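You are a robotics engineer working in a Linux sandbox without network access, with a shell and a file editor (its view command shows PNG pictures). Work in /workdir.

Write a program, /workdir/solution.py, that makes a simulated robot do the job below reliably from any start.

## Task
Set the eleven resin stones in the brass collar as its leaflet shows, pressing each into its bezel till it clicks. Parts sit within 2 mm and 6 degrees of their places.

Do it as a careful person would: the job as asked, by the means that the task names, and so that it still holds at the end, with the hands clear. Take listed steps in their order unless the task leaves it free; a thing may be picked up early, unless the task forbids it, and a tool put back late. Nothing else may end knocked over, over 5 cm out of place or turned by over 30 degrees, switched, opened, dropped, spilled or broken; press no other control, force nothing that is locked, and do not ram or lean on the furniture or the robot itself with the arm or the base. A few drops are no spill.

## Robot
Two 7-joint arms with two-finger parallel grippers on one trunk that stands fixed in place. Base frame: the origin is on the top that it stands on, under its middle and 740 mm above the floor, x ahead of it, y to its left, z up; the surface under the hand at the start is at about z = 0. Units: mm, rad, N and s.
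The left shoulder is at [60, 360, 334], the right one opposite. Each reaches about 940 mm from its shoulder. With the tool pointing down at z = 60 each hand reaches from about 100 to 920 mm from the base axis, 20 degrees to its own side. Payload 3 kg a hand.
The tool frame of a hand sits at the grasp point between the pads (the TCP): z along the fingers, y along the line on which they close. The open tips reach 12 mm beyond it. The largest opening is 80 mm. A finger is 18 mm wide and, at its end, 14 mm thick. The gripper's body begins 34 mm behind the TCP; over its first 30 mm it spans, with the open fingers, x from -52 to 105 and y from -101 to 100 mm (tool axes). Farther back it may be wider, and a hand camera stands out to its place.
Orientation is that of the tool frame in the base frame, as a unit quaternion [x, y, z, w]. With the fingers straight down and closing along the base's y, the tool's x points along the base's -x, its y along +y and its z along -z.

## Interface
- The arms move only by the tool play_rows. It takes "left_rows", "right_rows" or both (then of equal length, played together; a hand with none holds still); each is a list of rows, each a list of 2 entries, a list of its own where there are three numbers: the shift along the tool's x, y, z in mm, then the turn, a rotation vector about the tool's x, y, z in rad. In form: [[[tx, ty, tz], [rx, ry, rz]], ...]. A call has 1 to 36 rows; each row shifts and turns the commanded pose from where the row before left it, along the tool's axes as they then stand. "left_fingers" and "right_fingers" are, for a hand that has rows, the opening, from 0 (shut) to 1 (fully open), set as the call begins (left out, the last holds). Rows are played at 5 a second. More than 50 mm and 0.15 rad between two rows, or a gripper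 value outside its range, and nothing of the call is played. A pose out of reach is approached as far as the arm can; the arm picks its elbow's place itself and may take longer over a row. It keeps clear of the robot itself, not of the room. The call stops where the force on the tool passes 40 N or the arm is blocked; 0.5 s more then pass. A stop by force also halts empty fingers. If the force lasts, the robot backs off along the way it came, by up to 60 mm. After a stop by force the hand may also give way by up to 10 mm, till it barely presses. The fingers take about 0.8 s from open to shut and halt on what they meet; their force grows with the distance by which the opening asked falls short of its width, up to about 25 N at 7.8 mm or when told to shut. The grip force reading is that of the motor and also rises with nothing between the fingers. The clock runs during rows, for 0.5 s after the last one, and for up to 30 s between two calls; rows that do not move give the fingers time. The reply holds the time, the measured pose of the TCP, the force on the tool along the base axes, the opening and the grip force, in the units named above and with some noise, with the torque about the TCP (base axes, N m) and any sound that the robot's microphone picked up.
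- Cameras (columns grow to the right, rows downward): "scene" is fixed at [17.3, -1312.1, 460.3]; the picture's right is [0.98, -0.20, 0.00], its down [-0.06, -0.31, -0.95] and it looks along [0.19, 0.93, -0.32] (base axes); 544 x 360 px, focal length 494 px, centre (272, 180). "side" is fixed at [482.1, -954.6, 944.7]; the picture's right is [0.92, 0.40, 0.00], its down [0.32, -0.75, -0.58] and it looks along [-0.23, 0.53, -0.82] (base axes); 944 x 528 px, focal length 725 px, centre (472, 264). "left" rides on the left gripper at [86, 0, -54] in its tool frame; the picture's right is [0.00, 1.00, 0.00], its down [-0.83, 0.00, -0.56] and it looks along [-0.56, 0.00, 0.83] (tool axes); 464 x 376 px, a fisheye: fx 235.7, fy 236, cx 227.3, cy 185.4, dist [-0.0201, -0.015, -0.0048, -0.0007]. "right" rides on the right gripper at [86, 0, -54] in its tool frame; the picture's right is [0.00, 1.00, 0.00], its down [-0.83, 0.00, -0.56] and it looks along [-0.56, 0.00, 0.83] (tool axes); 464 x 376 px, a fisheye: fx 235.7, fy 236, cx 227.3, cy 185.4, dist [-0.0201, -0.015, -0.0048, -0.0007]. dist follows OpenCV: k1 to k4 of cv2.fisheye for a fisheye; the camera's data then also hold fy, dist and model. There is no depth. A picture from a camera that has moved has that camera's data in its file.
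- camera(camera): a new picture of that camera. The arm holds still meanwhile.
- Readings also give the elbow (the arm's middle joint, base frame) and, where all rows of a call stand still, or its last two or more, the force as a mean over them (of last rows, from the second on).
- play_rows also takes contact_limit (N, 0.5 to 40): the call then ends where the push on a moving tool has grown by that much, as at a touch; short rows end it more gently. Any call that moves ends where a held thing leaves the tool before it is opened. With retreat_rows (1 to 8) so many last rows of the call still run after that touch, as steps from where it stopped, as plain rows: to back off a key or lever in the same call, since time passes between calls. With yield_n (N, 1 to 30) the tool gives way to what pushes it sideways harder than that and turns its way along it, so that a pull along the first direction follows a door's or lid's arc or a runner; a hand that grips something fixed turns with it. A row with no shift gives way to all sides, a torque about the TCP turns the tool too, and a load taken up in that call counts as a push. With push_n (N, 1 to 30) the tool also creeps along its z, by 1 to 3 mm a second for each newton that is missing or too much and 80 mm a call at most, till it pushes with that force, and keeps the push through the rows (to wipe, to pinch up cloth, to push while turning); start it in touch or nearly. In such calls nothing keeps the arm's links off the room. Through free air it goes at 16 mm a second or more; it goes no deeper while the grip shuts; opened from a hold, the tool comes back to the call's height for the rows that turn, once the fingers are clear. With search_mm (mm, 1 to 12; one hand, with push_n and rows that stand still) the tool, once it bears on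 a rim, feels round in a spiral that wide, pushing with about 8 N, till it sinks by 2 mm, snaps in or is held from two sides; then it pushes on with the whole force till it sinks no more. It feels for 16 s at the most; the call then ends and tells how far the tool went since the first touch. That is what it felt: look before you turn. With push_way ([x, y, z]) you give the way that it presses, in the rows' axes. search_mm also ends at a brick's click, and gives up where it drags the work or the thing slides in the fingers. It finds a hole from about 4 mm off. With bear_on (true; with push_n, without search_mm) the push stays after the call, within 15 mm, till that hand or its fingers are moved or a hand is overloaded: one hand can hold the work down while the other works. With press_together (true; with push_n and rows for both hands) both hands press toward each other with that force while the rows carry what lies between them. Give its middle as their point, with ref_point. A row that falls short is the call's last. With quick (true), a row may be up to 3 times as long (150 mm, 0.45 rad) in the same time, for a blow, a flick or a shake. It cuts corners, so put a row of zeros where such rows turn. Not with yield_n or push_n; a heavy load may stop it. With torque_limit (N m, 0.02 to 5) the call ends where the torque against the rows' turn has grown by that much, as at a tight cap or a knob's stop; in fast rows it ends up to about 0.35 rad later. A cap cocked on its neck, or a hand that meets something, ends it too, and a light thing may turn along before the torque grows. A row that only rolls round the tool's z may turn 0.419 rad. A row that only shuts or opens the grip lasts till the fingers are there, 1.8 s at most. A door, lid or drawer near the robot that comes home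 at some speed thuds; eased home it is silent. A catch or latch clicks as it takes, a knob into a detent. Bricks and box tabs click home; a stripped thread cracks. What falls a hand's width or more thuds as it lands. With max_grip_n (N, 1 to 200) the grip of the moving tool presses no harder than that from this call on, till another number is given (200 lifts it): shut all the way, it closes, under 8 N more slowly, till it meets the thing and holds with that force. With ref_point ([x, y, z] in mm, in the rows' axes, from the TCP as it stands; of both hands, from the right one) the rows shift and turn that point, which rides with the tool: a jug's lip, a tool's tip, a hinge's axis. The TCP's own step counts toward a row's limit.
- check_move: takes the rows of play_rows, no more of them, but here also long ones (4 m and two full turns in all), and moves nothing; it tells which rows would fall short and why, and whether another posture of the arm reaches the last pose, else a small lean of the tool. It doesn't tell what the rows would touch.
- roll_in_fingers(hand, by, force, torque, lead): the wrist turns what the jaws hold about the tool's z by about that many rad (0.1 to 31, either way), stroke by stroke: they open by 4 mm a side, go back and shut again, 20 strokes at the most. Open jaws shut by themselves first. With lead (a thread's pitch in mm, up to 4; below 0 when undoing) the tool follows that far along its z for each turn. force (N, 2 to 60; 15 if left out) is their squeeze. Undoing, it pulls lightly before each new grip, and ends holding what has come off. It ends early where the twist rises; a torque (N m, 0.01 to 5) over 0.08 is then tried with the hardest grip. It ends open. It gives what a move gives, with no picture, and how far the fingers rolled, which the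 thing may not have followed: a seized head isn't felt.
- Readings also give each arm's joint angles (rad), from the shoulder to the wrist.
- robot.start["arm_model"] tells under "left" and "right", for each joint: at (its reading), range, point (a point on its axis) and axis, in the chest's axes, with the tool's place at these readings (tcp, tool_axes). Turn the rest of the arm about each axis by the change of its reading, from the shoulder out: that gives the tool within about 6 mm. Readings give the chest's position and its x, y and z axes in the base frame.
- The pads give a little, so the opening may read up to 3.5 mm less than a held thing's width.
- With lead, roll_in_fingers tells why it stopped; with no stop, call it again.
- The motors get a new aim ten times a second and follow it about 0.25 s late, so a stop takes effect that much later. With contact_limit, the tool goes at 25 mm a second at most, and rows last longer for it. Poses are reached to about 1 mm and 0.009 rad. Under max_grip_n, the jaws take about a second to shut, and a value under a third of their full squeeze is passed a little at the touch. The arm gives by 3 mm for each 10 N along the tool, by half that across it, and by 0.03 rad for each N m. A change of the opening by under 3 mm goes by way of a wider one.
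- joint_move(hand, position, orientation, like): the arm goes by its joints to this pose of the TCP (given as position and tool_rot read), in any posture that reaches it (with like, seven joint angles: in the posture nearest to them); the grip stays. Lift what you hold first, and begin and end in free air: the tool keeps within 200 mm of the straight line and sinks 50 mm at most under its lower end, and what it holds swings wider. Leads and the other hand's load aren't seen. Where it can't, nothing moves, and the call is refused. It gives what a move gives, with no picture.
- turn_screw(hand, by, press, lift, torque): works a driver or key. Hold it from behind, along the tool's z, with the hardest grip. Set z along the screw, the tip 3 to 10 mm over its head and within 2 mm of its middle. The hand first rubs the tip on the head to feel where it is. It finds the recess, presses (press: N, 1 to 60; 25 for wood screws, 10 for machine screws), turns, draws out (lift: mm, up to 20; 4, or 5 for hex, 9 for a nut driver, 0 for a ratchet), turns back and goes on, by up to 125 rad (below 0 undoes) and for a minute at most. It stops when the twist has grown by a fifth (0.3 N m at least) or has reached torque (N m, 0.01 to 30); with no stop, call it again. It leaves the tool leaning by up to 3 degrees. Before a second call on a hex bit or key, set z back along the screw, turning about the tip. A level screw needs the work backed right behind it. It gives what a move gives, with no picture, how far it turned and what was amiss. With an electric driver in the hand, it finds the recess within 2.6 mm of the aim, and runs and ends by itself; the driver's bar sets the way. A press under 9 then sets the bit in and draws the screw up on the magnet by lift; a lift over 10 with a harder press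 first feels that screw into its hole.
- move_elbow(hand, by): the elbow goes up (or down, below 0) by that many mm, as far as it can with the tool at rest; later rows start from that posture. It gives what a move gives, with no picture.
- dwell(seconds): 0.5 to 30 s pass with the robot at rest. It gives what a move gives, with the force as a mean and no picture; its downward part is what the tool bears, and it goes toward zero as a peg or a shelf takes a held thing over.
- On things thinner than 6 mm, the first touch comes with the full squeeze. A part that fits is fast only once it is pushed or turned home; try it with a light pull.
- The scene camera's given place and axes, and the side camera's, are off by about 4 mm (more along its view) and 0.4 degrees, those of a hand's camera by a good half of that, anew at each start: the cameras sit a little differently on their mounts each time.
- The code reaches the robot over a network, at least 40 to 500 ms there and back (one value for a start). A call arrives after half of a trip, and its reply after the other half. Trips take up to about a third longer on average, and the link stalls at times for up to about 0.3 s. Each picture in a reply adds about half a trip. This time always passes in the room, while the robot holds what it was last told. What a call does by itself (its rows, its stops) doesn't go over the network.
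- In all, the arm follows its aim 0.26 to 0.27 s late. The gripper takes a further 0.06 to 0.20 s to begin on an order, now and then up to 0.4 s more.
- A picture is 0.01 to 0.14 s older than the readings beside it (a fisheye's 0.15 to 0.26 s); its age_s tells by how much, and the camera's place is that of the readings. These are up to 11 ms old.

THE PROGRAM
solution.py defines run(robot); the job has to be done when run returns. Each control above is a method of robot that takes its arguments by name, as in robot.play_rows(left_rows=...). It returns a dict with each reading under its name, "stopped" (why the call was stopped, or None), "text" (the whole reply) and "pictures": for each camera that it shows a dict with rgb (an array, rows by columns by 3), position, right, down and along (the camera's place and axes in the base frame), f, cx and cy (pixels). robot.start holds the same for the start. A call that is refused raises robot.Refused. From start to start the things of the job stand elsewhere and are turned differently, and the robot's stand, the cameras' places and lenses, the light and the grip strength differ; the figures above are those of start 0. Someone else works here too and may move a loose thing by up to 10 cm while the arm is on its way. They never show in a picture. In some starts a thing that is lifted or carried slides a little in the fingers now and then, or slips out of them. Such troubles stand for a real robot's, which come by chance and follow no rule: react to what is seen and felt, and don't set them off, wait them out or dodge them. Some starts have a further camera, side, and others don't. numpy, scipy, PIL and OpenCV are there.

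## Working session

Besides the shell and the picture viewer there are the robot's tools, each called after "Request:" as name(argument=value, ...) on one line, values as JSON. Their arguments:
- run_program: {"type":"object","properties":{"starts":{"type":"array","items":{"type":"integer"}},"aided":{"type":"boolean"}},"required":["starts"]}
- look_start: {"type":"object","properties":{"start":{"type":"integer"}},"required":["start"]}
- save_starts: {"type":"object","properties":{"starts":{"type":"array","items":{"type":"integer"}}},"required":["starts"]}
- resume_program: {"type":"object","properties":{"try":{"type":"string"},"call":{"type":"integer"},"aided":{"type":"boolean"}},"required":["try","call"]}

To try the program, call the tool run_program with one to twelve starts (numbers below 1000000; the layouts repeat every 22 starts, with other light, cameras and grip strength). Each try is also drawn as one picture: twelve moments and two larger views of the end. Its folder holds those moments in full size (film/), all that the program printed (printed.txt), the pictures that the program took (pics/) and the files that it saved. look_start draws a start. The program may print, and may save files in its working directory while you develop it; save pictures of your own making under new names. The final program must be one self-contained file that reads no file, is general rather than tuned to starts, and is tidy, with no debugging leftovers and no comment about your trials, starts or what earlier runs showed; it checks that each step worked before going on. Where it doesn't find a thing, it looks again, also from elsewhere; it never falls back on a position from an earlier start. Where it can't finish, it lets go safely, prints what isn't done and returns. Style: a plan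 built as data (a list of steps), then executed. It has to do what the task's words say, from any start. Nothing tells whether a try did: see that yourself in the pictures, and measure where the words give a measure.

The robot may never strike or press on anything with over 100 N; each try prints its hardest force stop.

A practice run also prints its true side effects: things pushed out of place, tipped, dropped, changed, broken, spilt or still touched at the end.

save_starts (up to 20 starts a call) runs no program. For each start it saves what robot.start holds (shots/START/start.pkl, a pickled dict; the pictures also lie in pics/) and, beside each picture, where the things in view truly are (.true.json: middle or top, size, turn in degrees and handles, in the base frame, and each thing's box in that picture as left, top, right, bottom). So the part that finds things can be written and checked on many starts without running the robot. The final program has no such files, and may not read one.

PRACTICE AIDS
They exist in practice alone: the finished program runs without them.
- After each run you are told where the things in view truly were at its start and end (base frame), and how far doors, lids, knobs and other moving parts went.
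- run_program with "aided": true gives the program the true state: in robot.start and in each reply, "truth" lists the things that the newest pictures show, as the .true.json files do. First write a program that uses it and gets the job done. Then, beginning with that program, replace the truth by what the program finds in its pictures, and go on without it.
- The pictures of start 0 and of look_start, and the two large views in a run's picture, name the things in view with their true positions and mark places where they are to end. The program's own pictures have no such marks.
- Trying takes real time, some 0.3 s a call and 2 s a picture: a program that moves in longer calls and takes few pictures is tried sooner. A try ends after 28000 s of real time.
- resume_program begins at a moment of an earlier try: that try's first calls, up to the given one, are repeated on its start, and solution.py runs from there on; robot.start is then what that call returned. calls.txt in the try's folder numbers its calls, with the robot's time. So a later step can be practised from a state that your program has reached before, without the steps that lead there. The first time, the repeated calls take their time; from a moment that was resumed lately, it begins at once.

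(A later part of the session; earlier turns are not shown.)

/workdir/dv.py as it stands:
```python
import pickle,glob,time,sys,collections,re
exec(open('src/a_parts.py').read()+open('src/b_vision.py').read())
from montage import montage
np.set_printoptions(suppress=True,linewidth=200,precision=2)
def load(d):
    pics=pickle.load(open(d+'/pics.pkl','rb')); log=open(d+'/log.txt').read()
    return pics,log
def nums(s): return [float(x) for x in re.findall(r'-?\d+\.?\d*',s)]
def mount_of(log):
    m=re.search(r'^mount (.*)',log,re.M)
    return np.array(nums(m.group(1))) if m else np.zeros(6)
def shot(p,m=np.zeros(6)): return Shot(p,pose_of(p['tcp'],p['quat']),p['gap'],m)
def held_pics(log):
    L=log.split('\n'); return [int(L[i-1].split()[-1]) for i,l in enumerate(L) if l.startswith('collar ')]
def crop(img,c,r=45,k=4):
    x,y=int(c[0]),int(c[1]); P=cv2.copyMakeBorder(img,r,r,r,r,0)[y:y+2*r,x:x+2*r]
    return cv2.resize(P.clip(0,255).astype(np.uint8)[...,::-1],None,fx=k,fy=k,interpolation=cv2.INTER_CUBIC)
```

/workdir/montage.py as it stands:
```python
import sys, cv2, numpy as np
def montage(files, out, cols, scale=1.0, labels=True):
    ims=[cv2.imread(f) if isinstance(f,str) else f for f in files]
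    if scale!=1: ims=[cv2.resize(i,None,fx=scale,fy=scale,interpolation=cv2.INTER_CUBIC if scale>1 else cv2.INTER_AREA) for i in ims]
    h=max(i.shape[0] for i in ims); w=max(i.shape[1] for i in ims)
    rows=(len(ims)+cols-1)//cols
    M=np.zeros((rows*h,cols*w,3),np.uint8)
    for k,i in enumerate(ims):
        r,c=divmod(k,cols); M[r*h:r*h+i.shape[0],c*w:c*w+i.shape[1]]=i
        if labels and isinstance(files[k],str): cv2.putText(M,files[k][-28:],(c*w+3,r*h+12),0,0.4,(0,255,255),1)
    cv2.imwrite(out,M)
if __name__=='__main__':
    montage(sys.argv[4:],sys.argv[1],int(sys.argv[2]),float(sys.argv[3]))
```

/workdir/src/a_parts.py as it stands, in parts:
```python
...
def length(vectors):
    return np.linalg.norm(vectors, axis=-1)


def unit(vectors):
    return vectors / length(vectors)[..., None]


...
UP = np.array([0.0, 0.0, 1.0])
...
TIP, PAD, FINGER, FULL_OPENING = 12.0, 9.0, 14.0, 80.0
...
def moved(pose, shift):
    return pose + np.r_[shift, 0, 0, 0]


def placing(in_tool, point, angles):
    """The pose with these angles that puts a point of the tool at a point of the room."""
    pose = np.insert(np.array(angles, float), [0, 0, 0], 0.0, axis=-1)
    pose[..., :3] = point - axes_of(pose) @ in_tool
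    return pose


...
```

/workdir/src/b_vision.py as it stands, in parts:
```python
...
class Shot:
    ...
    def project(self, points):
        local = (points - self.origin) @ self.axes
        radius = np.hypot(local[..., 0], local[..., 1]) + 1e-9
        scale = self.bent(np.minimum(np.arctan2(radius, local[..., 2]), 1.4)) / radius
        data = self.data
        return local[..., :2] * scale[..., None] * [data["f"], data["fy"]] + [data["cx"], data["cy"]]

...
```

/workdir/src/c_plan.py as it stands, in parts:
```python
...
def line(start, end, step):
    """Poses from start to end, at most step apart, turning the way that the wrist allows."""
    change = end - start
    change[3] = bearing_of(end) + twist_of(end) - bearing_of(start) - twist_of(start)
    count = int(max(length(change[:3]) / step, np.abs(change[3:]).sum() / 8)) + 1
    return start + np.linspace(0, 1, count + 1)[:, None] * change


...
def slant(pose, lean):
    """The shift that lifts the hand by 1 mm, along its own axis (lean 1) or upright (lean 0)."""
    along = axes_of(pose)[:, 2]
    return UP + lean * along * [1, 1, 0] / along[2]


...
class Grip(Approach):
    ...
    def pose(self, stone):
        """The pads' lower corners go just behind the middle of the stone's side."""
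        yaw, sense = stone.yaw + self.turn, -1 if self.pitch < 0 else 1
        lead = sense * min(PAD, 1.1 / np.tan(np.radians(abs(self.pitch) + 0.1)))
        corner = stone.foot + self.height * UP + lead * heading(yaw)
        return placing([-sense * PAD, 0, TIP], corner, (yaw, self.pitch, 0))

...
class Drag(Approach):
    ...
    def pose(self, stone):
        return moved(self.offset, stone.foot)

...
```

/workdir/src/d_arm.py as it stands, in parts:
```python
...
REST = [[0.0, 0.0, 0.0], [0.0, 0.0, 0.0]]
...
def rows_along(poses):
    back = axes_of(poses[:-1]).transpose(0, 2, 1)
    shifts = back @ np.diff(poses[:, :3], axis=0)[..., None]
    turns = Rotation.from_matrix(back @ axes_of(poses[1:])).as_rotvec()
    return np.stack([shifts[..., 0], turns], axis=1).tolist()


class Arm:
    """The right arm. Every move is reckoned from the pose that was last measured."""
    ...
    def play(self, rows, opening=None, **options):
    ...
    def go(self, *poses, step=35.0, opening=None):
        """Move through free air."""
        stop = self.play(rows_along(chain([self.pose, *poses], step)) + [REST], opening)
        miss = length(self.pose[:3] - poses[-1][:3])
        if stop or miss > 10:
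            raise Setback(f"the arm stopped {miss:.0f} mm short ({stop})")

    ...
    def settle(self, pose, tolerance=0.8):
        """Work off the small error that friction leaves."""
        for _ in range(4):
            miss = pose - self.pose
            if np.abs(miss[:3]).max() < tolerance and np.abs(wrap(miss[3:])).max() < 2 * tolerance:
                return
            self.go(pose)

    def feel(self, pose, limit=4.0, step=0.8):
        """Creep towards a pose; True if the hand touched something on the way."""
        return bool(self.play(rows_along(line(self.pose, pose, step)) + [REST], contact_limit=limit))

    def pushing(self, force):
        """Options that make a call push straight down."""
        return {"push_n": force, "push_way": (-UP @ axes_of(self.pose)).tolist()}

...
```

```bash
cd /workdir && sed -n 505,541p runs/016_start30/log.txt | cut -c1-250; grep -h -E "^(held|touch|searched|twisted|SET|inspect|expected|seen)" runs/016_start30/log.txt | cut -c1-150
```

```text
  #380 rows=12 contact_limit=4 t681 [ 288.  -326.8   42.7  -29.7   24.9   -0.2] F[ 0.9  1.6 -1.1] g19.6 q3 0.0 heard: snap | stopped in row 10 (right hand): the force on the tool changed by as much as was asked; the commanded pose now lies on the row
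touch [ 0.5 -0.6  0.3] 1
  #381 rows=4 fingers=0.3 t683 [ 286.8 -327.7   43.8  -29.7   24.9   -0.2] F[ 0.2  0.2 -0.1] g23.8 q3 0.0 heard: pop
  #382 rows=3 t685 [ 288.4 -327.2   66.2  -29.9   24.9   -0.2] F[ 0.4  0.6 -1. ] g23.8 q3 0.0 
SET left green
===== set the right green stone 0
  #384 rows=10 fingers=0.36 t689 [ 413.1 -173.7   65.9   18.5   24.9   -0. ] F[ 0.6  0.5 -0. ] g28.5 q3 0.2 
  #385 rows=1 t690 [ 413.  -173.9   66.    18.5   24.9   -0. ] F[ 0.1  0.  -0.2] g28.5 q3 0.2 
  #386 picture 56
saw ['gr[ 396.4 -180.9]49/0.77'] of 1
look green [ 396.4 -180.9    1.3] minus truth [ 2.4 -0.9  1.3] 1.04 0.77
WAY Grip(turn=np.float64(-30.0), pitch=25, lean=1.0, play=4.0, height=3.8, lowest=0.0)
  #387 rows=2 t692 [ 402.2 -178.5   34.    19.4   24.8   -0.1] F[-0.2 -0.9  0.1] g28.5 q3 0.2 
  #388 rows=9 contact_limit=5 t695 [ 396.4 -181.8   20.2   18.8   25.2    0.2] F[0.8 0.  0.2] g28.5 q3 0.2 
  #389 rows=4 fingers=0.0 t696 [ 396.4 -181.8   20.3   18.8   25.2    0.2] F[ 0.2 -0.   0.1] g19.8 q3 0.2 
  #390 rows=6 t699 [ 416.2 -173.8   66.3   18.8   25.2    0.2] F[-1.1  0.4 -0.6] g19.8 q3 0.2 
  #392 rows=12 t702 [ 294.  -458.2   66.2   30.6   24.4   -0.1] F[ 0.1 -0.6 -0.2] g19.8 q3 -0.2 
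  #393 rows=3 t704 [ 289.7 -458.1   51.1   30.5   25.2   -0.1] F[ 0.3 -0.4  0.3] g19.8 q3 -0.2 
  #394 rows=1 t705 [ 289.7 -458.    51.1   30.7   25.2   -0. ] F[-0.5 -0.2 -0.1] g19.8 q3 -0.2 
  #395 picture 57
collar [ 301.1 -392.8    1.3] 1.30 24.00
held [-0.3 -0.   0. ] 0.27
expected green [ 290.  -457.9   32.1] minus truth [1.  1.1 1.1] 0.67 1.00
seen green [ 289.7 -458.    32.1] minus truth [0.7 1.  1.1] 0.67 0.27
SETBACK the green stone sits askew in the fingers
  #396 rows=3 t707 [ 289.7 -458.2   65.7   30.7   25.2   -0. ] F[-0.5 -0.5 -0.5] g19.8 q3 -0.2 
  #398 rows=13 t711 [ 297.6 -569.    66.   -41.5   24.9   -0.1] F[-0.1 -0.6  0.2] g19.8 q3 -0.4 
  #399 rows=1 t712 [ 297.7 -568.9   66.   -41.3   24.9   -0.1] F[ 0.1 -0.   0. ] g19.8 q3 -0.4 
  #400 picture 58
saw [] of 0
  #401 rows=4 t715 [ 285.3 -557.8   29.4  -41.9   25.1   -0.1] F[-0.3 -0.3 -0.8] g19.8 q3 -0.3 
  #402 rows=13 contact_limit=3 t719 [ 281.9 -557.    20.4   17.    25.1    0.3] F[-0.9  0.1  0.2] g19.8 q3 -0.5 stopped in row 13 (right hand): the force on the tool changed by as much as was asked; the commanded pose now lies on the row's li
  #403 rows=4 fingers=0.36 t720 [ 281.9 -556.9   20.3   17.    25.1    0.3] F[0.2 0.1 0.1] g28.7 q3 -0.5 
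  #404 rows=6 t723 [ 301.8 -550.2   66.4   16.9   25.2    0.2] F[-1.   0.3  0.3] g28.7 q3 -0.4 
===== set the right green stone 1
SETBACK no green stone is in sight
  #405 rows=4 fingers=0.41 t725 [ 301.8 -550.2   66.4   17.    24.9    0.2] F[-0.3  0.2  0.2] g32.8 q3 -0.4 
held [ 1.1 -0.   0. ] 0.59
expected teal [ 303.8 -391.9   31.5] minus truth [0.8 0.1 1.5] -0.17 1.00
seen teal [ 305.  -391.9   31.5] minus truth [2.  0.1 1.5] -0.17 0.59
touch [ 1.4 -0.3  0.2] 1
SET middle teal
held [-1.9 -0.   0. ] 0.71
expected orange [ 312.9 -354.1   31.8] minus truth [-0.1  1.9  0.8] 0.04 1.00
seen orange [ 312.9 -356.    31.8] minus truth [-0.1  0.   0.8] 0.04 0.71
touch [1.  0.3 2.9] 0
searched [-0.1  0.6  0. ] 1
SET left orange
held [-0.7 -0.   0. ] 0.62
expected orange [ 313.2 -427.3   32.9] minus truth [ 0.2 -2.3  0.9] -0.56 1.00
seen orange [ 313.2 -426.6   32.9] minus truth [ 0.2 -1.6  0.9] -0.56 0.62
touch [-0.9 -0.   0.7] 1
SET right orange
held [0.3 0.  0. ] 0.43
expected purple [ 335.3 -326.    32.5] minus truth [1.3 0.  0.5] 1.31 1.00
seen purple [ 335.6 -326.    32.5] minus truth [1.6 0.  0.5] 1.31 0.43
touch [-0.6  0.2  1.4] 0
twisted 0 [-0.3  0.3  0.4 -0.1] 1
SET left purple
held [1.3 0.  0. ] 0.57
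expected purple [ 335.  -456.4   31.7] minus truth [ 1.  -0.4  0.7] -7.36 1.00
seen purple [ 336.2 -456.4   31.7] minus truth [ 2.2 -0.4  0.7] -7.36 0.57
touch [0.4 0.9 1.5] 0
twisted 0 [0.3 0.6 0.  0.2] 1
SET right purple
held [ 0.6 -0.   0. ] 0.77
expected red [ 363.9 -310.3   32.6] minus truth [-0.1 -0.3  0.6] 0.00 1.00
seen red [ 364.5 -310.4   32.6] minus truth [ 0.5 -0.4  0.6] 0.00 0.77
touch [0.  0.5 0.3] 1
SET left red
held [1.3 0.  0. ] 0.75
expected red [ 364.1 -473.1   32.1] minus truth [ 1.1 -1.1  1.1] 0.00 1.00
seen red [ 365.1 -474.    32.1] minus truth [ 2.1 -2.   1.1] 0.00 0.75
touch [ 0.4 -0.7  0.3] 1
SET right red
held [-0.1 -0.   0. ] 0.36
expected blue [ 269.7 -370.9   32.1] minus truth [1.7 0.1 1.1] 0.00 1.00
seen blue [ 269.6 -370.9   32.1] minus truth [1.6 0.1 1.1] 0.00 0.36
touch [ 0.1 -0.2  2.8] 0
searched [0.1 0.3 0.2] 1
SET left blue
held [2.1 0.  0. ] 0.77
expected blue [ 271.3 -413.2   33.1] minus truth [ 0.3 -0.2  1.1] 0.00 1.00
seen blue [ 273.3 -413.5   33.1] minus truth [ 2.3 -0.5  1.1] 0.00 0.77
touch [0.4 0.9 0.3] 1
SET right blue
held [ 2.6 -0.   0. ] 0.67
expected green [ 291.2 -327.2   32.5] minus truth [ 0.2 -0.2  1.5] -0.86 1.00
seen green [ 293.4 -328.4   32.5] minus truth [ 2.4 -1.4  1.5] -0.86 0.67
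touch [ 0.5 -0.6  0.3] 1
SET left green
held [-0.3 -0.   0. ] 0.27
expected green [ 290.  -457.9   32.1] minus truth [1.  1.1 1.1] 0.67 1.00
seen green [ 289.7 -458.    32.1] minus truth [0.7 1.  1.1] 0.67 0.27
SETBACK the green stone sits askew in the fingers
SETBACK no green stone is in sight
SETBACK no green stone is in sight
SETBACK no green stone is in sight
SETBACK no green stone is in sight
SETBACK no green stone is in sight
SETBACK no green stone is in sight
```

```bash
cd /workdir && for s in 25 30 37 41; do echo == $s; grep -n -E "^(look (purple|teal)|expected (purple|teal)|twisted)|pop" runs/016_start$s/log.txt | cut -c1-170; done; grep -h -o "heard: [a-z, ]*" runs/01[3-6]*/log.txt | sort | uniq -c
```

```text
== 25
52:look teal [ 411.2 -442.5    1.3] minus truth [ 0.2 -1.5  1.3] 1.02 0.98
57:look teal [ 411.3 -442.     1.3] minus truth [ 0.3 -1.   1.3] 0.05 0.94
77:look teal [ 380.7 -438.     1.3] minus truth [-0.3 -2.   1.3] -1.99 0.85
111:look purple [201.7 -80.8   1.3] minus truth [-0.3 -1.8  1.3] 1.89 1.00
116:look purple [201.5 -81.    1.3] minus truth [-0.5 -2.   1.3] -0.54 1.00
135:look purple [361.3  33.1   1.3] minus truth [-0.7 -0.9  1.3] 0.02 1.00
281:look teal [ 380.8 -438.3    1.3] minus truth [-0.2 -2.3  1.3] -0.23 0.98
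295:expected teal [ 301.3 -191.2   32.6] minus truth [ 1.3 -0.2  0.6] 0.25 1.00
324:look teal [ 360.5 -440.1    1.3] minus truth [-0.5 -2.1  1.3] -0.82 0.90
336:expected teal [ 300.5 -191.3   32.4] minus truth [ 1.5 -0.3  1.4] -0.06 1.00
343:twisted 0 [0.5 0.8 0.1 0. ] 1
408:look purple [361.3  32.5   1.3] minus truth [-0.7 -1.5  1.3] 0.79 1.00
421:expected purple [ 331.3 -126.9   33.1] minus truth [1.3 0.1 1.1] 1.65 1.00
== 30
129:look purple [ 364.9 -246.2    1.3] minus truth [ 0.9 -1.2  1.3] -2.07 1.00
134:look purple [ 364.8 -248.     1.3] minus truth [ 0.8 -3.   1.3] 0.88 0.67
145:look purple [ 357.3 -234.8    1.3] minus truth [ 1.3 -2.8  1.3] 5.64 0.69
208:look teal [ 278.5 -626.     1.3] minus truth [ 1.5 -1.   1.3] -0.65 1.00
222:expected teal [ 303.8 -391.9   31.5] minus truth [0.8 0.1 1.5] -0.17 1.00
287:  #226 rows=4 fingers=0.26 t414 [ 313.2 -428.4   44.4  -89.6   24.9    0.2] F[-0.4  0.2 -0.2] g20.8 q3 -0.1 heard: pop
295:look purple [ 357.3 -233.4    1.3] minus truth [ 1.3 -1.4  1.3] 1.19 1.00
309:expected purple [ 335.3 -326.    32.5] minus truth [1.3 0.  0.5] 1.31 1.00
315:twisted 0 [-0.3  0.3  0.4 -0.1] 1
324:look purple [ 279.7 -539.6    1.3] minus truth [ 1.7 -1.6  1.3] -4.43 0.98
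329:look purple [ 279.4 -539.7    1.3] minus truth [ 1.4 -1.7  1.3] -7.17 0.79
341:expected purple [ 335.  -456.4   31.7] minus truth [ 1.  -0.4  0.7] -7.36 1.00
348:twisted 0 [0.3 0.6 0.  0.2] 1
507:  #381 rows=4 fingers=0.3 t683 [ 286.8 -327.7   43.8  -29.7   24.9   -0.2] F[ 0.2  0.2 -0.1] g23.8 q3 0.0 heard: pop
== 37
172:look teal [ 160.6 -601.7    1.5] minus truth [-1.4  1.3  1.5] -0.91 0.92
185:expected teal [ 300.6 -389.6   31.9] minus truth [0.6 0.4 0.9] -1.04 1.00
258:look purple [ 196.  -176.2    1.5] minus truth [-1.   0.8  1.5] 0.78 1.00
272:expected purple [ 331.2 -321.1   32.6] minus truth [ 2.2 -0.1  1.6] 9.98 1.00
285:look purple [ 361.8 -558.6    1.5] minus truth [-1.2  1.4  1.5] -1.58 1.00
298:expected purple [ 330.8 -452.6   32.3] minus truth [0.8 0.4 1.3] -1.84 1.00
396:twisted 0 [ 0.  -0.2 -0.   0. ] 1
== 41
52:look teal [ 381.7 -444.7    1. ] minus truth [-0.3 -0.7  1. ] 2.04 1.00
59:look purple [160.  43.   1.] minus truth [-1. -1.  1.] 0.80 1.00
64:look purple [159.  43.   1.] minus truth [-2. -1.  1.] -5.54 1.00
74:look purple [158.8  28.    1. ] minus truth [-1.2 -1.   1. ] -4.28 0.94
79:look purple [159.9  27.3   1. ] minus truth [-0.1 -1.7  1. ] -2.03 1.00
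98:look purple [281.  34.   1.] minus truth [-1. -1.  1.] -0.03 1.00
230:look teal [ 381.6 -444.8    1. ] minus truth [-0.4 -0.8  1. ] 2.07 0.94
235:look teal [ 381.2 -444.6    1. ] minus truth [-0.8 -0.6  1. ] 0.12 1.00
240:look teal [ 381.2 -444.7    1. ] minus truth [-0.8 -0.7  1. ] 0.53 0.98
252:expected teal [ 300.4 -191.4   31.3] minus truth [-1.6  0.6  0.3] 0.18 1.00
377:look purple [281.2  33.4   1. ] minus truth [-0.8 -1.6  1. ] 1.05 1.00
389:expected purple [ 332.  -125.4   32.4] minus truth [0.  0.6 0.4] 1.00 1.00
402:look purple [ 295.4 -349.4    1. ] minus truth [-0.6 -1.4  1. ] 1.21 1.00
415:expected purple [ 331.3 -258.1   31.7] minus truth [-0.7 -0.1  0.7] 1.30 1.00
478:twisted 0 [ 0.5  0.9 -0.  -0.1] 1
560:twisted 0 [ 0.   0.1 -0.7 -0.3] 1
      2 heard: pop
     12 heard: snap
     36 heard: snap 
```

```bash
cd /workdir && sed -n 276,289p runs/016_start30/log.txt | cut -c1-200; echo; sed -n 318,352p runs/016_start30/log.txt | cut -c1-200; echo; sed -n 252,280p runs/016_start37/log.txt | cut -c1-200; cat > /tmp/v1.py <<'E'
exec(open('dv.py').read())
out=[]
for d,ids in (('runs/016_start30',None),('runs/016_start37',None)):
    pics,log=load(d); m=mount_of(log); L=log.split('\n')
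    for i,l in enumerate(L):
        if l.startswith(('look purple','expected purple')):
            k=[int(x.split()[-1]) for x in L[:i] if ' picture ' in x][-1]
            s=shot(pics[k],m); n=nums(l); foot=np.array(n[:3])
            c=crop(pics[k]['rgb']*1.5,s.project(foot+[0,0,6]),35,4).copy()
            cv2.putText(c,f"{d[-2:]} p{k} {n[6]:.1f}",(3,14),0,0.5,(255,255,255),1); out.append(c)
while len(out)%4: out.append(out[0]*0)
cv2.imwrite('v/a.png',np.vstack([np.hstack(out[i:i+4]) for i in range(0,len(out),4)]))
E
python3 /tmp/v1.py
```

```text
  #220 rows=12 t405 [ 312.4 -428.2   66.   -89.5   24.7    0.1] F[-0.2  0.   0.3] g16.7 q3 -0.1 
  #221 rows=3 t406 [ 313.2 -426.4   51.4  -89.6   25.3    0.3] F[-0.1 -0.1 -0.7] g16.7 q3 -0.1 
  #222 rows=1 t407 [ 313.1 -426.3   51.4  -89.6   25.3    0.3] F[-0.2  0.   0.2] g16.7 q3 -0.1 
  #223 picture 37
collar [ 303.  -391.7    1.3] 0.09 224.00
held [-0.7 -0.   0. ] 0.62
expected orange [ 313.2 -427.3   32.9] minus truth [ 0.2 -2.3  0.9] -0.56 1.00
seen orange [ 313.2 -426.6   32.9] minus truth [ 0.2 -1.6  0.9] -0.56 0.62
  #224 rows=2 t409 [ 313.5 -428.5   47.4  -90.    24.8   -0.3] F[ 1.  -0.7 -0.6] g16.7 q3 -0.1 
  #225 rows=12 contact_limit=4 t412 [ 312.3 -428.1   43.5  -90.    25.    -0.3] F[-1.4  0.3 -1.4] g16.7 q3 -0.1 heard: snap | stopped in row 8 (right hand): the force on the tool changed by as much as
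touch [-0.9 -0.   0.7] 1
  #226 rows=4 fingers=0.26 t414 [ 313.2 -428.4   44.4  -89.6   24.9    0.2] F[-0.4  0.2 -0.2] g20.8 q3 -0.1 heard: pop
  #227 rows=3 t415 [ 313.1 -429.5   65.3  -89.6   24.9    0.2] F[-0.9  0.4 -0.1] g20.8 q3 -0.1 
SET right orange

SET left purple
===== set the right purple stone 0
  #249 rows=10 t453 [ 297.7 -554.    68.8  -39.2   25.3    0.1] F[ 0.  -0.7  0. ] g18.9 q3 -0.3 
  #250 rows=1 t454 [ 297.7 -553.9   68.8  -39.    25.2    0. ] F[-0.2  0.3  0.1] g18.9 q3 -0.3 
  #251 picture 40
saw ['pu[ 279.7 -539.6]74/0.98', 're[ 214.4 -462.5]6/0.69', 'bl[ 187.7 -575.4]8/0.73'] of 7
look purple [ 279.7 -539.6    1.3] minus truth [ 1.7 -1.6  1.3] -4.43 0.98
  #253 rows=12 fingers=0.3 t459 [ 273.  -560.2   66.9 -106.6   24.8    0.3] F[ 0. -0.  0.] g23.8 q3 -0.4 
  #254 rows=1 t460 [ 273.1 -560.2   67.  -106.5   24.9    0.3] F[ 0.2 -0.3 -0.1] g23.8 q3 -0.4 
  #255 picture 41
saw ['pu[ 279.4 -539.7]71/0.79', 're[ 214.9 -463.1]2/0.73'] of 7
look purple [ 279.4 -539.7    1.3] minus truth [ 1.4 -1.7  1.3] -7.17 0.79
WAY Grip(turn=np.float64(-180.0), pitch=25, lean=1.0, play=4.0, height=3.8, lowest=0.0)
  #256 rows=3 t463 [ 277.8 -545.6   33.7 -109.4   25.1   -0.1] F[ 0.1  0.  -0.4] g23.8 q3 -0.3 
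  #257 rows=9 contact_limit=5 t466 [ 280.6 -538.8   20.7 -108.9   25.1    0.1] F[-0.7 -0.7  0. ] g23.8 q3 -0.3 
  #258 rows=4 fingers=0.0 t468 [ 280.6 -538.8   20.7 -109.    25.1    0. ] F[ 0.1 -0.  -0.2] g14.0 q3 -0.3 
  #259 rows=6 t470 [ 272.6 -559.1   65.9 -109.    25.1    0. ] F[-0.4  0.7 -0.9] g14.0 q3 -0.4 
  #261 rows=17 t475 [ 333.9 -456.1   66.5   -0.1   25.    -0.1] F[ 0.   0.1 -0.3] g14.0 q3 -0.2 
  #262 rows=3 t476 [ 333.6 -456.3   51.    -0.2   25.    -0.2] F[ 0.6  0.6 -0.1] g14.0 q3 -0.2 
  #263 rows=1 t477 [ 333.7 -456.3   51.1   -0.2   25.    -0.2] F[ 0.1  0.1 -0. ] g14.0 q3 -0.2 
  #264 picture 42
collar [ 302.4 -392.2    1.3] 0.34 231.00
held [1.3 0.  0. ] 0.57
expected purple [ 335.  -456.4   31.7] minus truth [ 1.  -0.4  0.7] -7.36 1.00
seen purple [ 336.2 -456.4   31.7] minus truth [ 2.2 -0.4  0.7] -7.36 0.57
  #265 rows=2 t479 [ 332.4 -458.5   48.5    0.6   24.8    0.3] F[ 0.3  0.3 -1.1] g14.0 q3 -0.2 
  #266 rows=2 t480 [ 332.4 -457.7   48.5    0.6   25.5   -0.1] F[ 0.4 -0.1  0.9] g14.0 q3 -0.2 
  #267 rows=12 contact_limit=4 t484 [ 332.6 -456.8   45.2    0.6   25.    -0.1] F[1.6 1.3 0. ] g14.0 q3 -0.2 stopped in row 10 (right hand): the force on the tool changed by as much as was asked; the 
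touch [0.4 0.9 1.5] 0
  #268 rows=6 push_n=12.0 t486 [ 332.5 -457.1   43.7    0.7   24.8    0. ] F[ 0.9  4.2 11. ] g14.0 q3 -0.2 heard: snap
twisted 0 [0.3 0.6 0.  0.2] 1
  #269 rows=4 fingers=0.24 t488 [ 332.5 -457.    43.8    0.6   24.8   -0.1] F[ 0.2  0.1 -0. ] g18.4 q3 -0.2 
  #270 rows=3 t490 [ 330.7 -458.2   63.     0.6   24.8   -0.1] F[ 1.6  0.3 -0.1] g18.4 q3 -0.2 
SET right purple
===== set the left red stone 0

SET right orange
===== set the left purple stone 0
  #197 rows=33 fingers=0.3 t318 [ 174.8 -158.9   67.5  140.5   30.1    0.1] F[-0.  -0.1  0.1] g23.9 q3 0.4 
  #198 rows=1 t319 [ 174.8 -158.9   67.5  140.5   30.1    0.1] F[-0.  -0.2 -0.1] g23.9 q3 0.4 
  #199 picture 30
saw ['pu[ 196.  -176.2]142/1.00', 're[ 256.6 -186.9]-3/0.81'] of 9
look purple [ 196.  -176.2    1.5] minus truth [-1.   0.8  1.5] 0.78 1.00
WAY Grip(turn=np.float64(0.0), pitch=30, lean=1.0, play=4.0, height=3.8, lowest=0.0)
  #200 rows=3 t320 [ 189.5 -170.1   33.1  141.7   29.8   -0. ] F[ 0.5  1.5 -0.1] g23.9 q3 0.3 
  #201 rows=2 t321 [ 190.4 -170.9   34.6  141.7   29.7   -0. ] F[-0.8  0.4  0.2] g23.9 q3 0.3 
  #202 rows=9 contact_limit=5 t324 [ 196.5 -176.4   21.8  141.7   30.2   -0.3] F[ 0.2 -0.9  0.2] g23.9 q3 0.3 
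  #203 rows=2 t325 [ 195.2 -177.1   19.8  141.8   30.4    0.3] F[ 0.  -0.4  0.3] g23.9 q3 0.3 
  #204 rows=4 fingers=0.0 t326 [ 195.2 -177.    19.8  141.8   30.1    0.4] F[-0.1  0.2  0.1] g14.3 q3 0.3 
  #205 rows=6 t328 [ 173.  -159.    67.   141.8   30.1    0.4] F[-0.4 -0.2  0.6] g14.3 q3 0.4 
  #207 rows=21 t333 [ 336.1 -321.8   66.4   -0.5   29.8    0.1] F[0.  0.1 0.1] g14.4 q3 -0.1 
  #208 rows=3 t335 [ 331.1 -321.1   50.9   -1.    29.9    0.1] F[-0.1 -0.3  0.9] g14.4 q3 -0.1 
  #209 rows=1 t336 [ 331.2 -321.1   50.9   -1.    29.9    0.1] F[-0.1  0.2 -0.1] g14.4 q3 -0.1 
  #210 picture 31
collar [ 299.8 -387.2    1.5] -0.73 195.00
held [-2.2  0.   0. ] 0.60
expected purple [ 331.2 -321.1   32.6] minus truth [ 2.2 -0.1  1.6] 9.98 1.00
seen purple [ 328.9 -321.    32.6] minus truth [-0.1 -0.   1.6] 9.98 0.60
  #211 rows=2 t337 [ 334.4 -322.5   47.3   -0.5   30.1   -0.4] F[-0.8 -0.6 -0.1] g14.4 q3 -0.2 
  #212 rows=12 contact_limit=4 t339 [ 334.8 -322.8   44.    -0.5   30.     0.2] F[ 0.8 -0.8 -2.1] g14.7 q3 -0.2 heard: snap | stopped in row 9 (right hand): the force on the tool changed by as much as
touch [-0.  -0.8  1.2] 1
  #213 rows=4 fingers=0.24 t341 [ 334.9 -322.6   44.5   -0.5   30.     0.2] F[ 0.3 -0.2 -0.3] g18.5 q3 -0.2 
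  #214 rows=3 t342 [ 333.7 -322.6   67.    -0.5   30.     0.2] F[0.3 0.2 0.4] g18.5 q3 -0.2 
SET left purple
===== set the right purple stone 0
```

View /workdir/v/a.png

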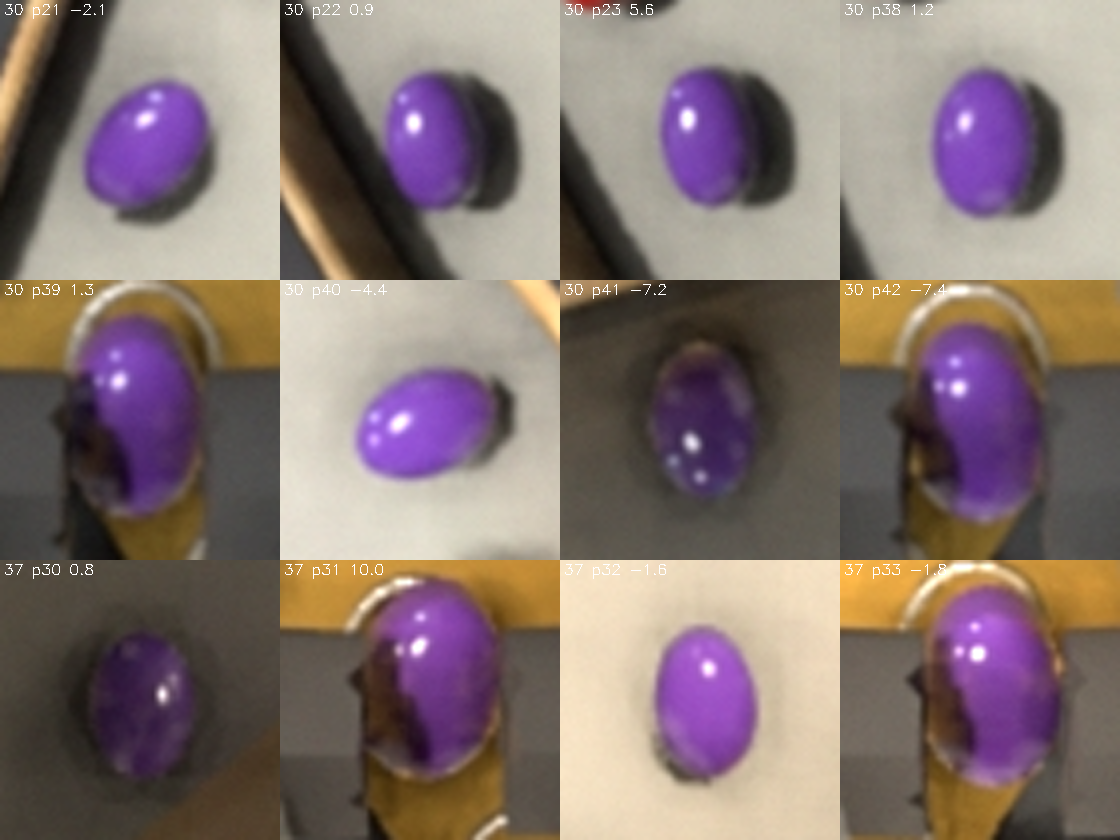

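```bash
cd /workdir && cat > exp2.py <<'E'


def run(robot):
    arm = Arm(robot)
    p0 = arm.pose
    way = unit(np.array([16.6, 61.8, 0.0])) if p0[3] < -20 else np.array([0, 1.0, 0])
    for k in range(10):
        stop = arm.play(rows_along(line(arm.pose, moved(arm.pose, way * 5), 3)), **arm.pushing(3.0))
        r = arm.reading
        pic = robot.camera(camera="right")
        T = [(t["name"], t["centre"], t["yaw"]) for t in pic["truth"] if t["name"].endswith("stone") and length(np.array(t["centre"]) - arm.pose[:3]) < 80]
        print(k, arm.pose, r["right_wrist_force"], r["right_wrist_torque"], r["right_joint angles"], stop and stop[:80], T)
        if stop:
            print(r["text"]); break
    robot.camera(camera="scene")
E
cat src/a_parts.py src/b_vision.py src/c_plan.py src/d_arm.py exp2.py src/z_dev.py > solution.py
```

```text
(no output)
```

Request:
resume_program(try="016_start28", call=152, aided=true)

```text
start 28: the program ran to its end; ended at 210 s after 17 calls; force stops 1, the hardest at 40 N; side effects: none; picture: runs/017_start28/film.png
truly, at the start (base frame, mm): oval teal stone middle [362.0, -638.0, 6.0], turned -40.0 degrees; square orange stone middle [147.0, -230.0, 6.0], turned -84.0 degrees; square orange stone middle [309.0, -591.0, 6.0], turned -143.0 degrees; oval purple stone middle [334.0, -541.0, 6.0], turned -53.0 degrees; oval purple stone middle [248.0, -216.0, 6.0], turned -170.0 degrees; round red stone middle [205.0, -519.0, 6.0], turned -114.0 degrees; round red stone middle [402.0, -192.0, 6.0], turned -74.0 degrees; round blue stone middle [180.0, -349.0, 6.0], turned -100.0 degrees; round blue stone middle [179.0, -578.0, 6.0], turned -110.0 degrees; six-sided green stone middle [354.0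, -236.0, 6.0], turned -63.0 degrees; six-sided green stone middle [290.0, -163.0, 6.0], turned -51.0 degrees; vial stopper middle [95.0, -814.0, 9.0], turned 90.0 degrees; orange bead vial middle [170.0, -785.0, 23.0], turned -90.0 degrees; vial stopper middle [95.0, -870.0, 9.0], turned 90.0 degrees; green bead vial middle [170.0, -845.0, 23.0], turned -90.0 degrees; teal bead vial middle [230.0, -785.0, 23.0], turned -90.0 degrees
truly, at the end (base frame, mm): oval teal stone middle [362.0, -638.0, 6.0], turned -40.0 degrees; square orange stone middle [147.0, -230.0, 6.0], turned -84.0 degrees; square orange stone middle [309.0, -591.0, 6.0], turned -143.0 degrees; oval purple stone middle [381.0, -556.0, 6.0], turned -30.0 degrees; oval purple stone middle [248.0, -216.0, 6.0], turned -170.0 degrees; round red stone middle [205.0, -519.0, 6.0], turned -114.0 degrees; round red stone middle [402.0, -192.0, 6.0], turned -74.0 degrees; round blue stone middle [189.0, -313.0, 6.0], turned -100.0 degrees; round blue stone middle [179.0, -578.0, 6.0], turned -110.0 degrees; six-sided green stone middle [354.0, -236.0, 6.0], turned -63.0 degrees; six-sided green stone middle [290.0, -163.0, 6.0], turned -51.0 degrees; brass collar middle [358.0, -390.0, 23.0], turned -90.0 degrees; loom cheek middle [206.0, -14.0, 26.0], turned -94.0 degrees; loom cheek middle [264.0, -14.0, 26.0], turned -86.0 degrees; comb bar middle [365.0, -50.0, 10.0], turned -90.0 degrees; warp roller middle [373.0, 10.0, 12.0], turned -90.0 degrees
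.019] None [('round blue stone', [184.0, -334.0, 6.0], -100.0)]
3 [ 205.3 -282.1   27.1  -24.2   39.8   -0. ] [-0.1, 0.0, 0.4] [-0.04, 0.03, -0.03] [0.187, 0.19, 0.059, 2.981, 0.679, 0.665, -0.014] None [('round blue stone', [184.0, -330.0, 6.0], -100.0)]
4 [ 207.4 -277.7   27.3  -24.2   39.8   -0. ] [0.5, 0.9, 1.5] [-0.09, 0.03, 0.01] [0.192, 0.192, 0.07, 2.974, 0.688, 0.668, -0.007] None [('square orange stone', [147.0, -230.0, 6.0], -84.0), ('oval purple stone', [248.0, -216.0, 6.0], -170.0), ('round blue stone', [186.0, -325.0, 6.0], -100.0)]
5 [ 208.2 -272.    27.5  -24.2   39.8   -0. ] [-0.3, 0.3, 1.4] [-0.05, 0.0, -0.03] [0.199, 0.194, 0.084, 2.969, 0.705, 0.668, 0.0] None [('square orange stone', [147.0, -230.0, 6.0], -84.0), ('oval purple stone', [248.0, -216.0, 6.0], -170.0), ('round blue stone', [187.0, -319.0, 6.0], -100.0)]
6 [ 209.4 -267.7   27.3  -24.2   39.8   -0. ] [0.7, 0.0, 2.3] [-0.07, 0.04, 0.04] [0.206, 0.195, 0.093, 2.964, 0.716, 0.67, 0.005] None [('square orange stone', [147.0, -230.0, 6.0], -84.0), ('oval purple stone', [248.0, -216.0, 6.0], -170.0), ('round blue stone', [188.0, -315.0, 6.0], -100.0)]
7 [ 210.6 -264.6   27.1  -24.1   39.7   -0.5] [0.0, 0.1, 0.4] [0.01, -0.02, -0.01] [0.213, 0.197, 0.098, 2.958, 0.716, 0.67, 0.021] stopped in row 2 (right hand): the force on the tool passed its limit at 40 N (t [('square orange stone', [147.0, -230.0, 6.0], -84.0), ('oval purple stone', [248.0, -216.0, 6.0], -170.0), ('round blue stone', [189.0, -313.0, 6.0], -100.0)]
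clock: 209.3
left_position: [567.9, 256.9, 419.3]
left_tool_rot: [-0.001, 1.0, 0.0, 0.0]
left_wrist_force: [-0.2, -0.3, 0.6]
left_wrist_torque: [0.0, -0.01, -0.03]
left_finger_gap: 80.2
left_grip_force: 0.2
left_joint angles: [0.339, -0.138, -0.131, 2.0, -0.019, 1.278, 0.216]
left_elbow: [99.6, 358.8, 658.6]
right_position: [210.6, -264.6, 27.1]
right_tool_rot: [0.198, 0.92, 0.067, -0.333]
right_wrist_force: [0.0, 0.1, 0.4]
right_wrist_torque: [0.01, -0.02, -0.01]
right_finger_gap: 79.9
right_grip_force: 0.1
right_joint angles: [0.213, 0.197, 0.098, 2.958, 0.716, 0.67, 0.021]
right_elbow: [196.8, -324.1, 628.1]
right joints allow a turn about the tool's z of: [2.094, -4.363]
chest position: [-0.0, -0.1, 334.0]
chest axes: [[1.0, 0.0, 0.0], [0.0, 1.0, 0.0], [0.0, 0.0, 1.0]]
stops so far: 1, the hardest at 40 N
stopped in row 2 (right hand): the force on the tool passed its limit at 40 N (the readings are from after the stop); the commanded pose is now the measured one
```

Request:
resume_program(try="016_start34", call=107, aided=true)

```text
start 34: the program ran to its end; ended at 187 s after 21 calls; force stops 0; side effects: none; picture: runs/018_start34/film.png
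truly, at the start (base frame, mm): oval teal stone middle [178.0, -612.0, 6.0], turned -9.0 degrees; square orange stone middle [177.0, -351.0, 6.0], turned -55.0 degrees; square orange stone middle [216.0, -497.0, 6.0], turned -163.0 degrees; oval purple stone middle [348.0, -559.0, 6.0], turned -60.0 degrees; oval purple stone middle [116.0, -207.0, 6.0], turned -154.0 degrees; round red stone middle [159.0, -537.0, 6.0], turned -73.0 degrees; round red stone middle [470.0, -174.0, 6.0], turned -110.0 degrees; round blue stone middle [319.0, -204.0, 6.0], turned -87.0 degrees; round blue stone middle [305.0, -657.0, 6.0], turned -100.0 degrees; six-sided green stone middle [363.0, -240.0, 6.0], turned -76.0 degrees; six-sided green stone middle [278.0, -172.0, 6.0], turned -18.0 degrees; vial stopper middle [95.0, -814.0, 9.0], turned 90.0 degrees; orange bead vial middle [170.0, -785.0, 23.0], turned -90.0 degrees; green bead vial middle [170.0, -845.0, 23.0], turned -90.0 degrees; vial stopper middle [95.0, -870.0, 9.0], turned 90.0 degrees; blue thread spool middle [475.0, 90.0, 18.0], turned -90.0 degrees
truly, at the end (base frame, mm): oval teal stone middle [178.0, -612.0, 6.0], turned -9.0 degrees; square orange stone middle [177.0, -334.0, 6.0], turned -55.0 degrees; square orange stone middle [208.0, -484.0, 6.0], turned -163.0 degrees; oval purple stone middle [348.0, -559.0, 6.0], turned -60.0 degrees; oval purple stone middle [116.0, -207.0, 6.0], turned -154.0 degrees; round red stone middle [159.0, -537.0, 6.0], turned -73.0 degrees; round red stone middle [470.0, -174.0, 6.0], turned -110.0 degrees; round blue stone middle [319.0, -204.0, 6.0], turned -87.0 degrees; round blue stone middle [305.0, -657.0, 6.0], turned -100.0 degrees; six-sided green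 stone middle [363.0, -240.0, 6.0], turned -76.0 degrees; six-sided green stone middle [278.0, -172.0, 6.0], turned -18.0 degrees; brass collar middle [358.0, -390.0, 23.0], turned -90.0 degrees; loom cheek middle [206.0, -14.0, 26.0], turned -94.0 degrees; loom cheek middle [264.0, -14.0, 26.0], turned -86.0 degrees; comb bar middle [365.0, -50.0, 10.0], turned -90.0 degrees; warp roller middle [373.0, 10.0, 12.0], turned -90.0 degrees
0 [ 192.9 -270.1   25.   -15.    40.1   -0.4] [-0.4, -0.2, -0.6] [-0.01, 0.0, 0.02] [1.909, 0.918, -1.176, 2.887, 1.353, 1.443, -0.471] None [('square orange stone', [177.0, -334.0, 6.0], -55.0)]
1 [ 192.9 -264.9   24.4  -14.9   40.1   -0.3] [0.5, -0.3, -0.2] [-0.02, -0.01, 0.01] [1.918, 0.911, -1.173, 2.883, 1.36, 1.44, -0.459] None [('square orange stone', [177.0, -334.0, 6.0], -55.0)]
2 [ 193.4 -260.5   22.9  -14.9   40.1   -0.3] [-0.8, 0.8, -0.5] [0.01, 0.0, -0.03] [1.922, 0.908, -1.168, 2.876, 1.365, 1.438, -0.447] None [('square orange stone', [177.0, -334.0, 6.0], -55.0)]
3 [ 193.3 -255.7   22.   -14.9   40.1   -0.3] [-1.0, 1.0, -0.3] [-0.01, -0.03, 0.01] [1.929, 0.902, -1.161, 2.871, 1.372, 1.435, -0.435] None []
4 [ 193.3 -250.2   20.7  -15.    40.1   -0.2] [-0.2, 0.8, -0.3] [-0.01, -0.01, 0.0] [1.936, 0.897, -1.155, 2.866, 1.379, 1.433, -0.421] None []
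5 [ 193.5 -245.4   19.3  -14.9   40.1   -0.3] [-0.4, -0.2, -0.1] [0.02, 0.0, -0.02] [1.939, 0.892, -1.148, 2.861, 1.386, 1.429, -0.408] None []
6 [ 193.8 -240.8   18.6  -15.2   39.7   -0.1] [-0.2, -1.8, 4.1] [-0.1, -0.27, -0.04] [1.95, 0.885, -1.147, 2.861, 1.4, 1.422, -0.398] None []
7 [ 193.7 -236.4   18.7  -15.3   39.7   -0.2] [-0.6, -2.1, 3.7] [-0.16, -0.28, -0.14] [1.958, 0.88, -1.147, 2.857, 1.401, 1.419, -0.384] None []
8 [ 193.  -230.3   17.4  -15.2   40.1   -0. ] [-0.3, 0.4, 0.0] [0.05, 0.0, 0.01] [1.958, 0.874, -1.138, 2.847, 1.403, 1.421, -0.374] None []
9 [ 193.4 -225.7   16.4  -15.1   40.2   -0. ] [-0.1, -0.1, -0.5] [-0.01, -0.01, -0.01] [1.96, 0.871, -1.131, 2.84, 1.408, 1.419, -0.365] None []
```

```bash
cd /workdir && cat > exp2.py <<'E'


def run(robot):
    arm = Arm(robot)
    def truth():
        pic = robot.camera(camera="right")
        T = [t for t in pic["truth"] if t["name"].endswith("stone") and "orange" in t["name"] and t["centre"][1] > -420]
        return np.array(T[0]["centre"], float), T[0]["yaw"]
    for inset, force, step in ((0, 3, 3), (0, 6, 3), (0, 6, 1.5), (0, 3, 1.5), (3, 3, 3), (3, 6, 3), (0, 10, 3)):
        for _ in range(2):
            c, yaw = truth()
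            sign = 1 if c[1] < -325 else -1
            top = np.r_[c[:2] + [1.0, -1.2], 13.3]
            pose = placing([-PAD, -(40 + FINGER - inset), TIP], top, (-24, 40, 0))
            arm.go(moved(pose, 14 * slant(pose, 1.0)), moved(pose, 3 * UP), step=12)
            arm.settle(moved(pose, 3 * UP))
            t = arm.feel(moved(pose, -7 * UP), limit=2, step=0.5)
            arm.play([REST] * 3, **arm.pushing(force))
            p0 = arm.pose
            stop = arm.play(rows_along(line(arm.pose, moved(arm.pose, np.array([0, sign * 45.0, 0])), step)), **arm.pushing(force))
            p1 = arm.pose; F = arm.reading["right_wrist_force"]
            arm.go(moved(p1, 30 * slant(p1, 1.0)), step=12)
            c1, yaw1 = truth()
            print(inset, force, step, "t", t, "dz0 %.1f" % (p0[2] - pose[2]), "hand", (p1 - p0)[:3], "stone", c1 - c, yaw1 - yaw, F, bool(stop), "q3 %.1f" % arm.reading["right_joint angles"][2])
E
cat src/a_parts.py src/b_vision.py src/c_plan.py src/d_arm.py exp2.py src/z_dev.py > solution.py
```

```text
(no output)
```

Request:
resume_program(try="016_start34", call=67, aided=true)

```text
start 34: the program ran to its end; ended at 273 s after 109 calls; force stops 4, the hardest at 40 N; side effects: none; picture: runs/019_start34/film.png
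truly, at the start (base frame, mm): oval teal stone middle [178.0, -612.0, 6.0], turned -9.0 degrees; square orange stone middle [177.0, -351.0, 6.0], turned -55.0 degrees; square orange stone middle [216.0, -497.0, 6.0], turned -163.0 degrees; oval purple stone middle [348.0, -559.0, 6.0], turned -60.0 degrees; oval purple stone middle [116.0, -207.0, 6.0], turned -154.0 degrees; round red stone middle [159.0, -537.0, 6.0], turned -73.0 degrees; round red stone middle [470.0, -174.0, 6.0], turned -110.0 degrees; round blue stone middle [319.0, -204.0, 6.0], turned -87.0 degrees; round blue stone middle [305.0, -657.0, 6.0], turned -100.0 degrees; six-sided green stone middle [363.0, -240.0, 6.0], turned -76.0 degrees; six-sided green stone middle [278.0, -172.0, 6.0], turned -18.0 degrees; vial stopper middle [95.0, -814.0, 9.0], turned 90.0 degrees; orange bead vial middle [170.0, -785.0, 23.0], turned -90.0 degrees; green bead vial middle [170.0, -845.0, 23.0], turned -90.0 degrees; vial stopper middle [95.0, -870.0, 9.0], turned 90.0 degrees; blue thread spool middle [475.0, 90.0, 18.0], turned -90.0 degrees
truly, at the end (base frame, mm): oval teal stone middle [178.0, -612.0, 6.0], turned -9.0 degrees; square orange stone middle [172.0, -349.0, 6.0], turned -56.0 degrees; square orange stone middle [208.0, -484.0, 6.0], turned -163.0 degrees; oval purple stone middle [348.0, -559.0, 6.0], turned -60.0 degrees; oval purple stone middle [116.0, -207.0, 6.0], turned -154.0 degrees; round red stone middle [159.0, -537.0, 6.0], turned -73.0 degrees; round red stone middle [470.0, -174.0, 6.0], turned -110.0 degrees; round blue stone middle [319.0, -204.0, 6.0], turned -87.0 degrees; round blue stone middle [305.0, -657.0, 6.0], turned -100.0 degrees; six-sided green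 stone middle [363.0, -240.0, 6.0], turned -76.0 degrees; six-sided green stone middle [278.0, -172.0, 6.0], turned -18.0 degrees; brass collar middle [358.0, -390.0, 23.0], turned -90.0 degrees; loom cheek middle [206.0, -14.0, 26.0], turned -94.0 degrees; comb bar middle [365.0, -50.0, 10.0], turned -90.0 degrees; loom cheek middle [264.0, -14.0, 26.0], turned -86.0 degrees; loom leaflet middle [614.0, 205.0, 133.0], turned -90.0 degrees
0 3 3 t True dz0 -1.7 hand [-0.1 10.7  0.1] stone [ 0. 11.  0.] 0.0 [0.2, 0.4, -0.6] True q3 0.1
0 3 3 t True dz0 -1.6 hand [ 0.6 45.   0.1] stone [ 1. 44.  0.] 0.0 [-0.3, 0.3, 1.3] False q3 0.2
0 6 3 t True dz0 -2.0 hand [ -0.1 -45.7  -0.2] stone [ -1. -44.   0.] 0.0 [0.0, 4.0, 9.0] False q3 0.1
0 6 3 t True dz0 -1.7 hand [ 0.5 44.  -0.1] stone [-1. 43.  0.] 0.0 [0.6, -1.8, 4.2] False q3 0.2
0 6 1.5 t True dz0 -1.8 hand [  1.9 -44.6  -0.2] stone [  2. -45.   0.] 0.0 [0.2, 1.4, 5.2] False q3 0.1
0 6 1.5 t True dz0 -2.0 hand [-1.4 44.8  0.1] stone [-1. 44.  0.] 0.0 [0.9, -1.2, 4.3] False q3 0.2
0 3 1.5 t True dz0 -1.5 hand [  1.3 -45.1  -0.1] stone [  1. -45.   0.] 0.0 [0.4, 2.6, 3.7] False q3 0.1
0 3 1.5 t True dz0 -1.4 hand [-1.9 44.5 -0.5] stone [-2. 45.  0.] 0.0 [0.0, -2.6, 2.9] False q3 0.2
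3 3 3 t True dz0 -1.9 hand [ -0.5 -44.6   0.3] stone [  0. -43.   0.] 0.0 [1.0, -0.1, 1.2] False q3 0.0
3 3 3 t True dz0 -1.3 hand [-0.3 25.2  0. ] stone [-1. 21.  0.] 0.0 [-0.7, 0.6, -0.4] True q3 0.1
3 6 3 t True dz0 -1.5 hand [ -0.8 -31.7  -0.1] stone [ -2. -31.   0.] -1.0 [0.2, 0.5, 0.5] True q3 0.0
3 6 3 t True dz0 -1.6 hand [ 0.1 44.3 -0.2] stone [ 1. 44.  0.] 0.0 [-0.2, -1.2, 5.8] False q3 0.1
0 10 3 t True dz0 -2.3 hand [ -0.7 -44.7   0.1] stone [ -1. -45.   0.] 0.0 [-0.2, 4.8, 10.3] False q3 0.0
0 10 3 t True dz0 -2.3 hand [0.2 2.9 0.1] stone [-1.  3.  0.] 0.0 [0.5, 0.2, 2.0] True q3 0.0
```

```bash
cd /workdir && cat > exp2.py <<'E'


def run(robot):
    arm = Arm(robot)
    def truth():
        pic = robot.camera(camera="right")
        T = [t for t in pic["truth"] if t["name"].endswith("stone") and "orange" in t["name"] and t["centre"][1] > -420]
        return np.array(T[0]["centre"], float), T[0]["yaw"]
    for push, force, step in ((True, 6, 1.5), (False, 7, 3), (False, 7, 1.5)):
        c, yaw = truth()
        top = np.r_[c[:2] + [1.0, -1.2], 13.3]
        pose = placing([-PAD, -(40 + FINGER - 2), TIP], top, (-24, 40, 0))
        arm.go(moved(pose, 14 * slant(pose, 1.0)), moved(pose, 3 * UP), step=12)
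        arm.settle(moved(pose, 3 * UP))
        t = arm.feel(moved(pose, -7 * UP), limit=2, step=0.5)
        out = []
        for k in range(14):
            arm.play([REST] * 4, **arm.pushing(force))
            p0 = arm.pose
            goal = np.r_[202.0, -262.0 if p0[1] < -282 else -302.0, p0[2:]]
            stop = arm.play(rows_along(line(arm.pose, goal, step)), **(arm.pushing(force) if push else {}))
            out.append(f"{(arm.pose - p0)[1]:.0f}/{arm.reading['right_wrist_force'][2]:.0f}{'STOP' if stop else ''}")
        p1 = arm.pose
        arm.go(moved(p1, 30 * slant(p1, 1.0)), step=12)
        c1, yaw1 = truth()
        print(push, force, step, " ".join(out), "slip", (c1 - c - (p1 - pose)[:3])[:2])
E
cat src/a_parts.py src/b_vision.py src/c_plan.py src/d_arm.py exp2.py src/z_dev.py > solution.py
```

```text
(no output)
```

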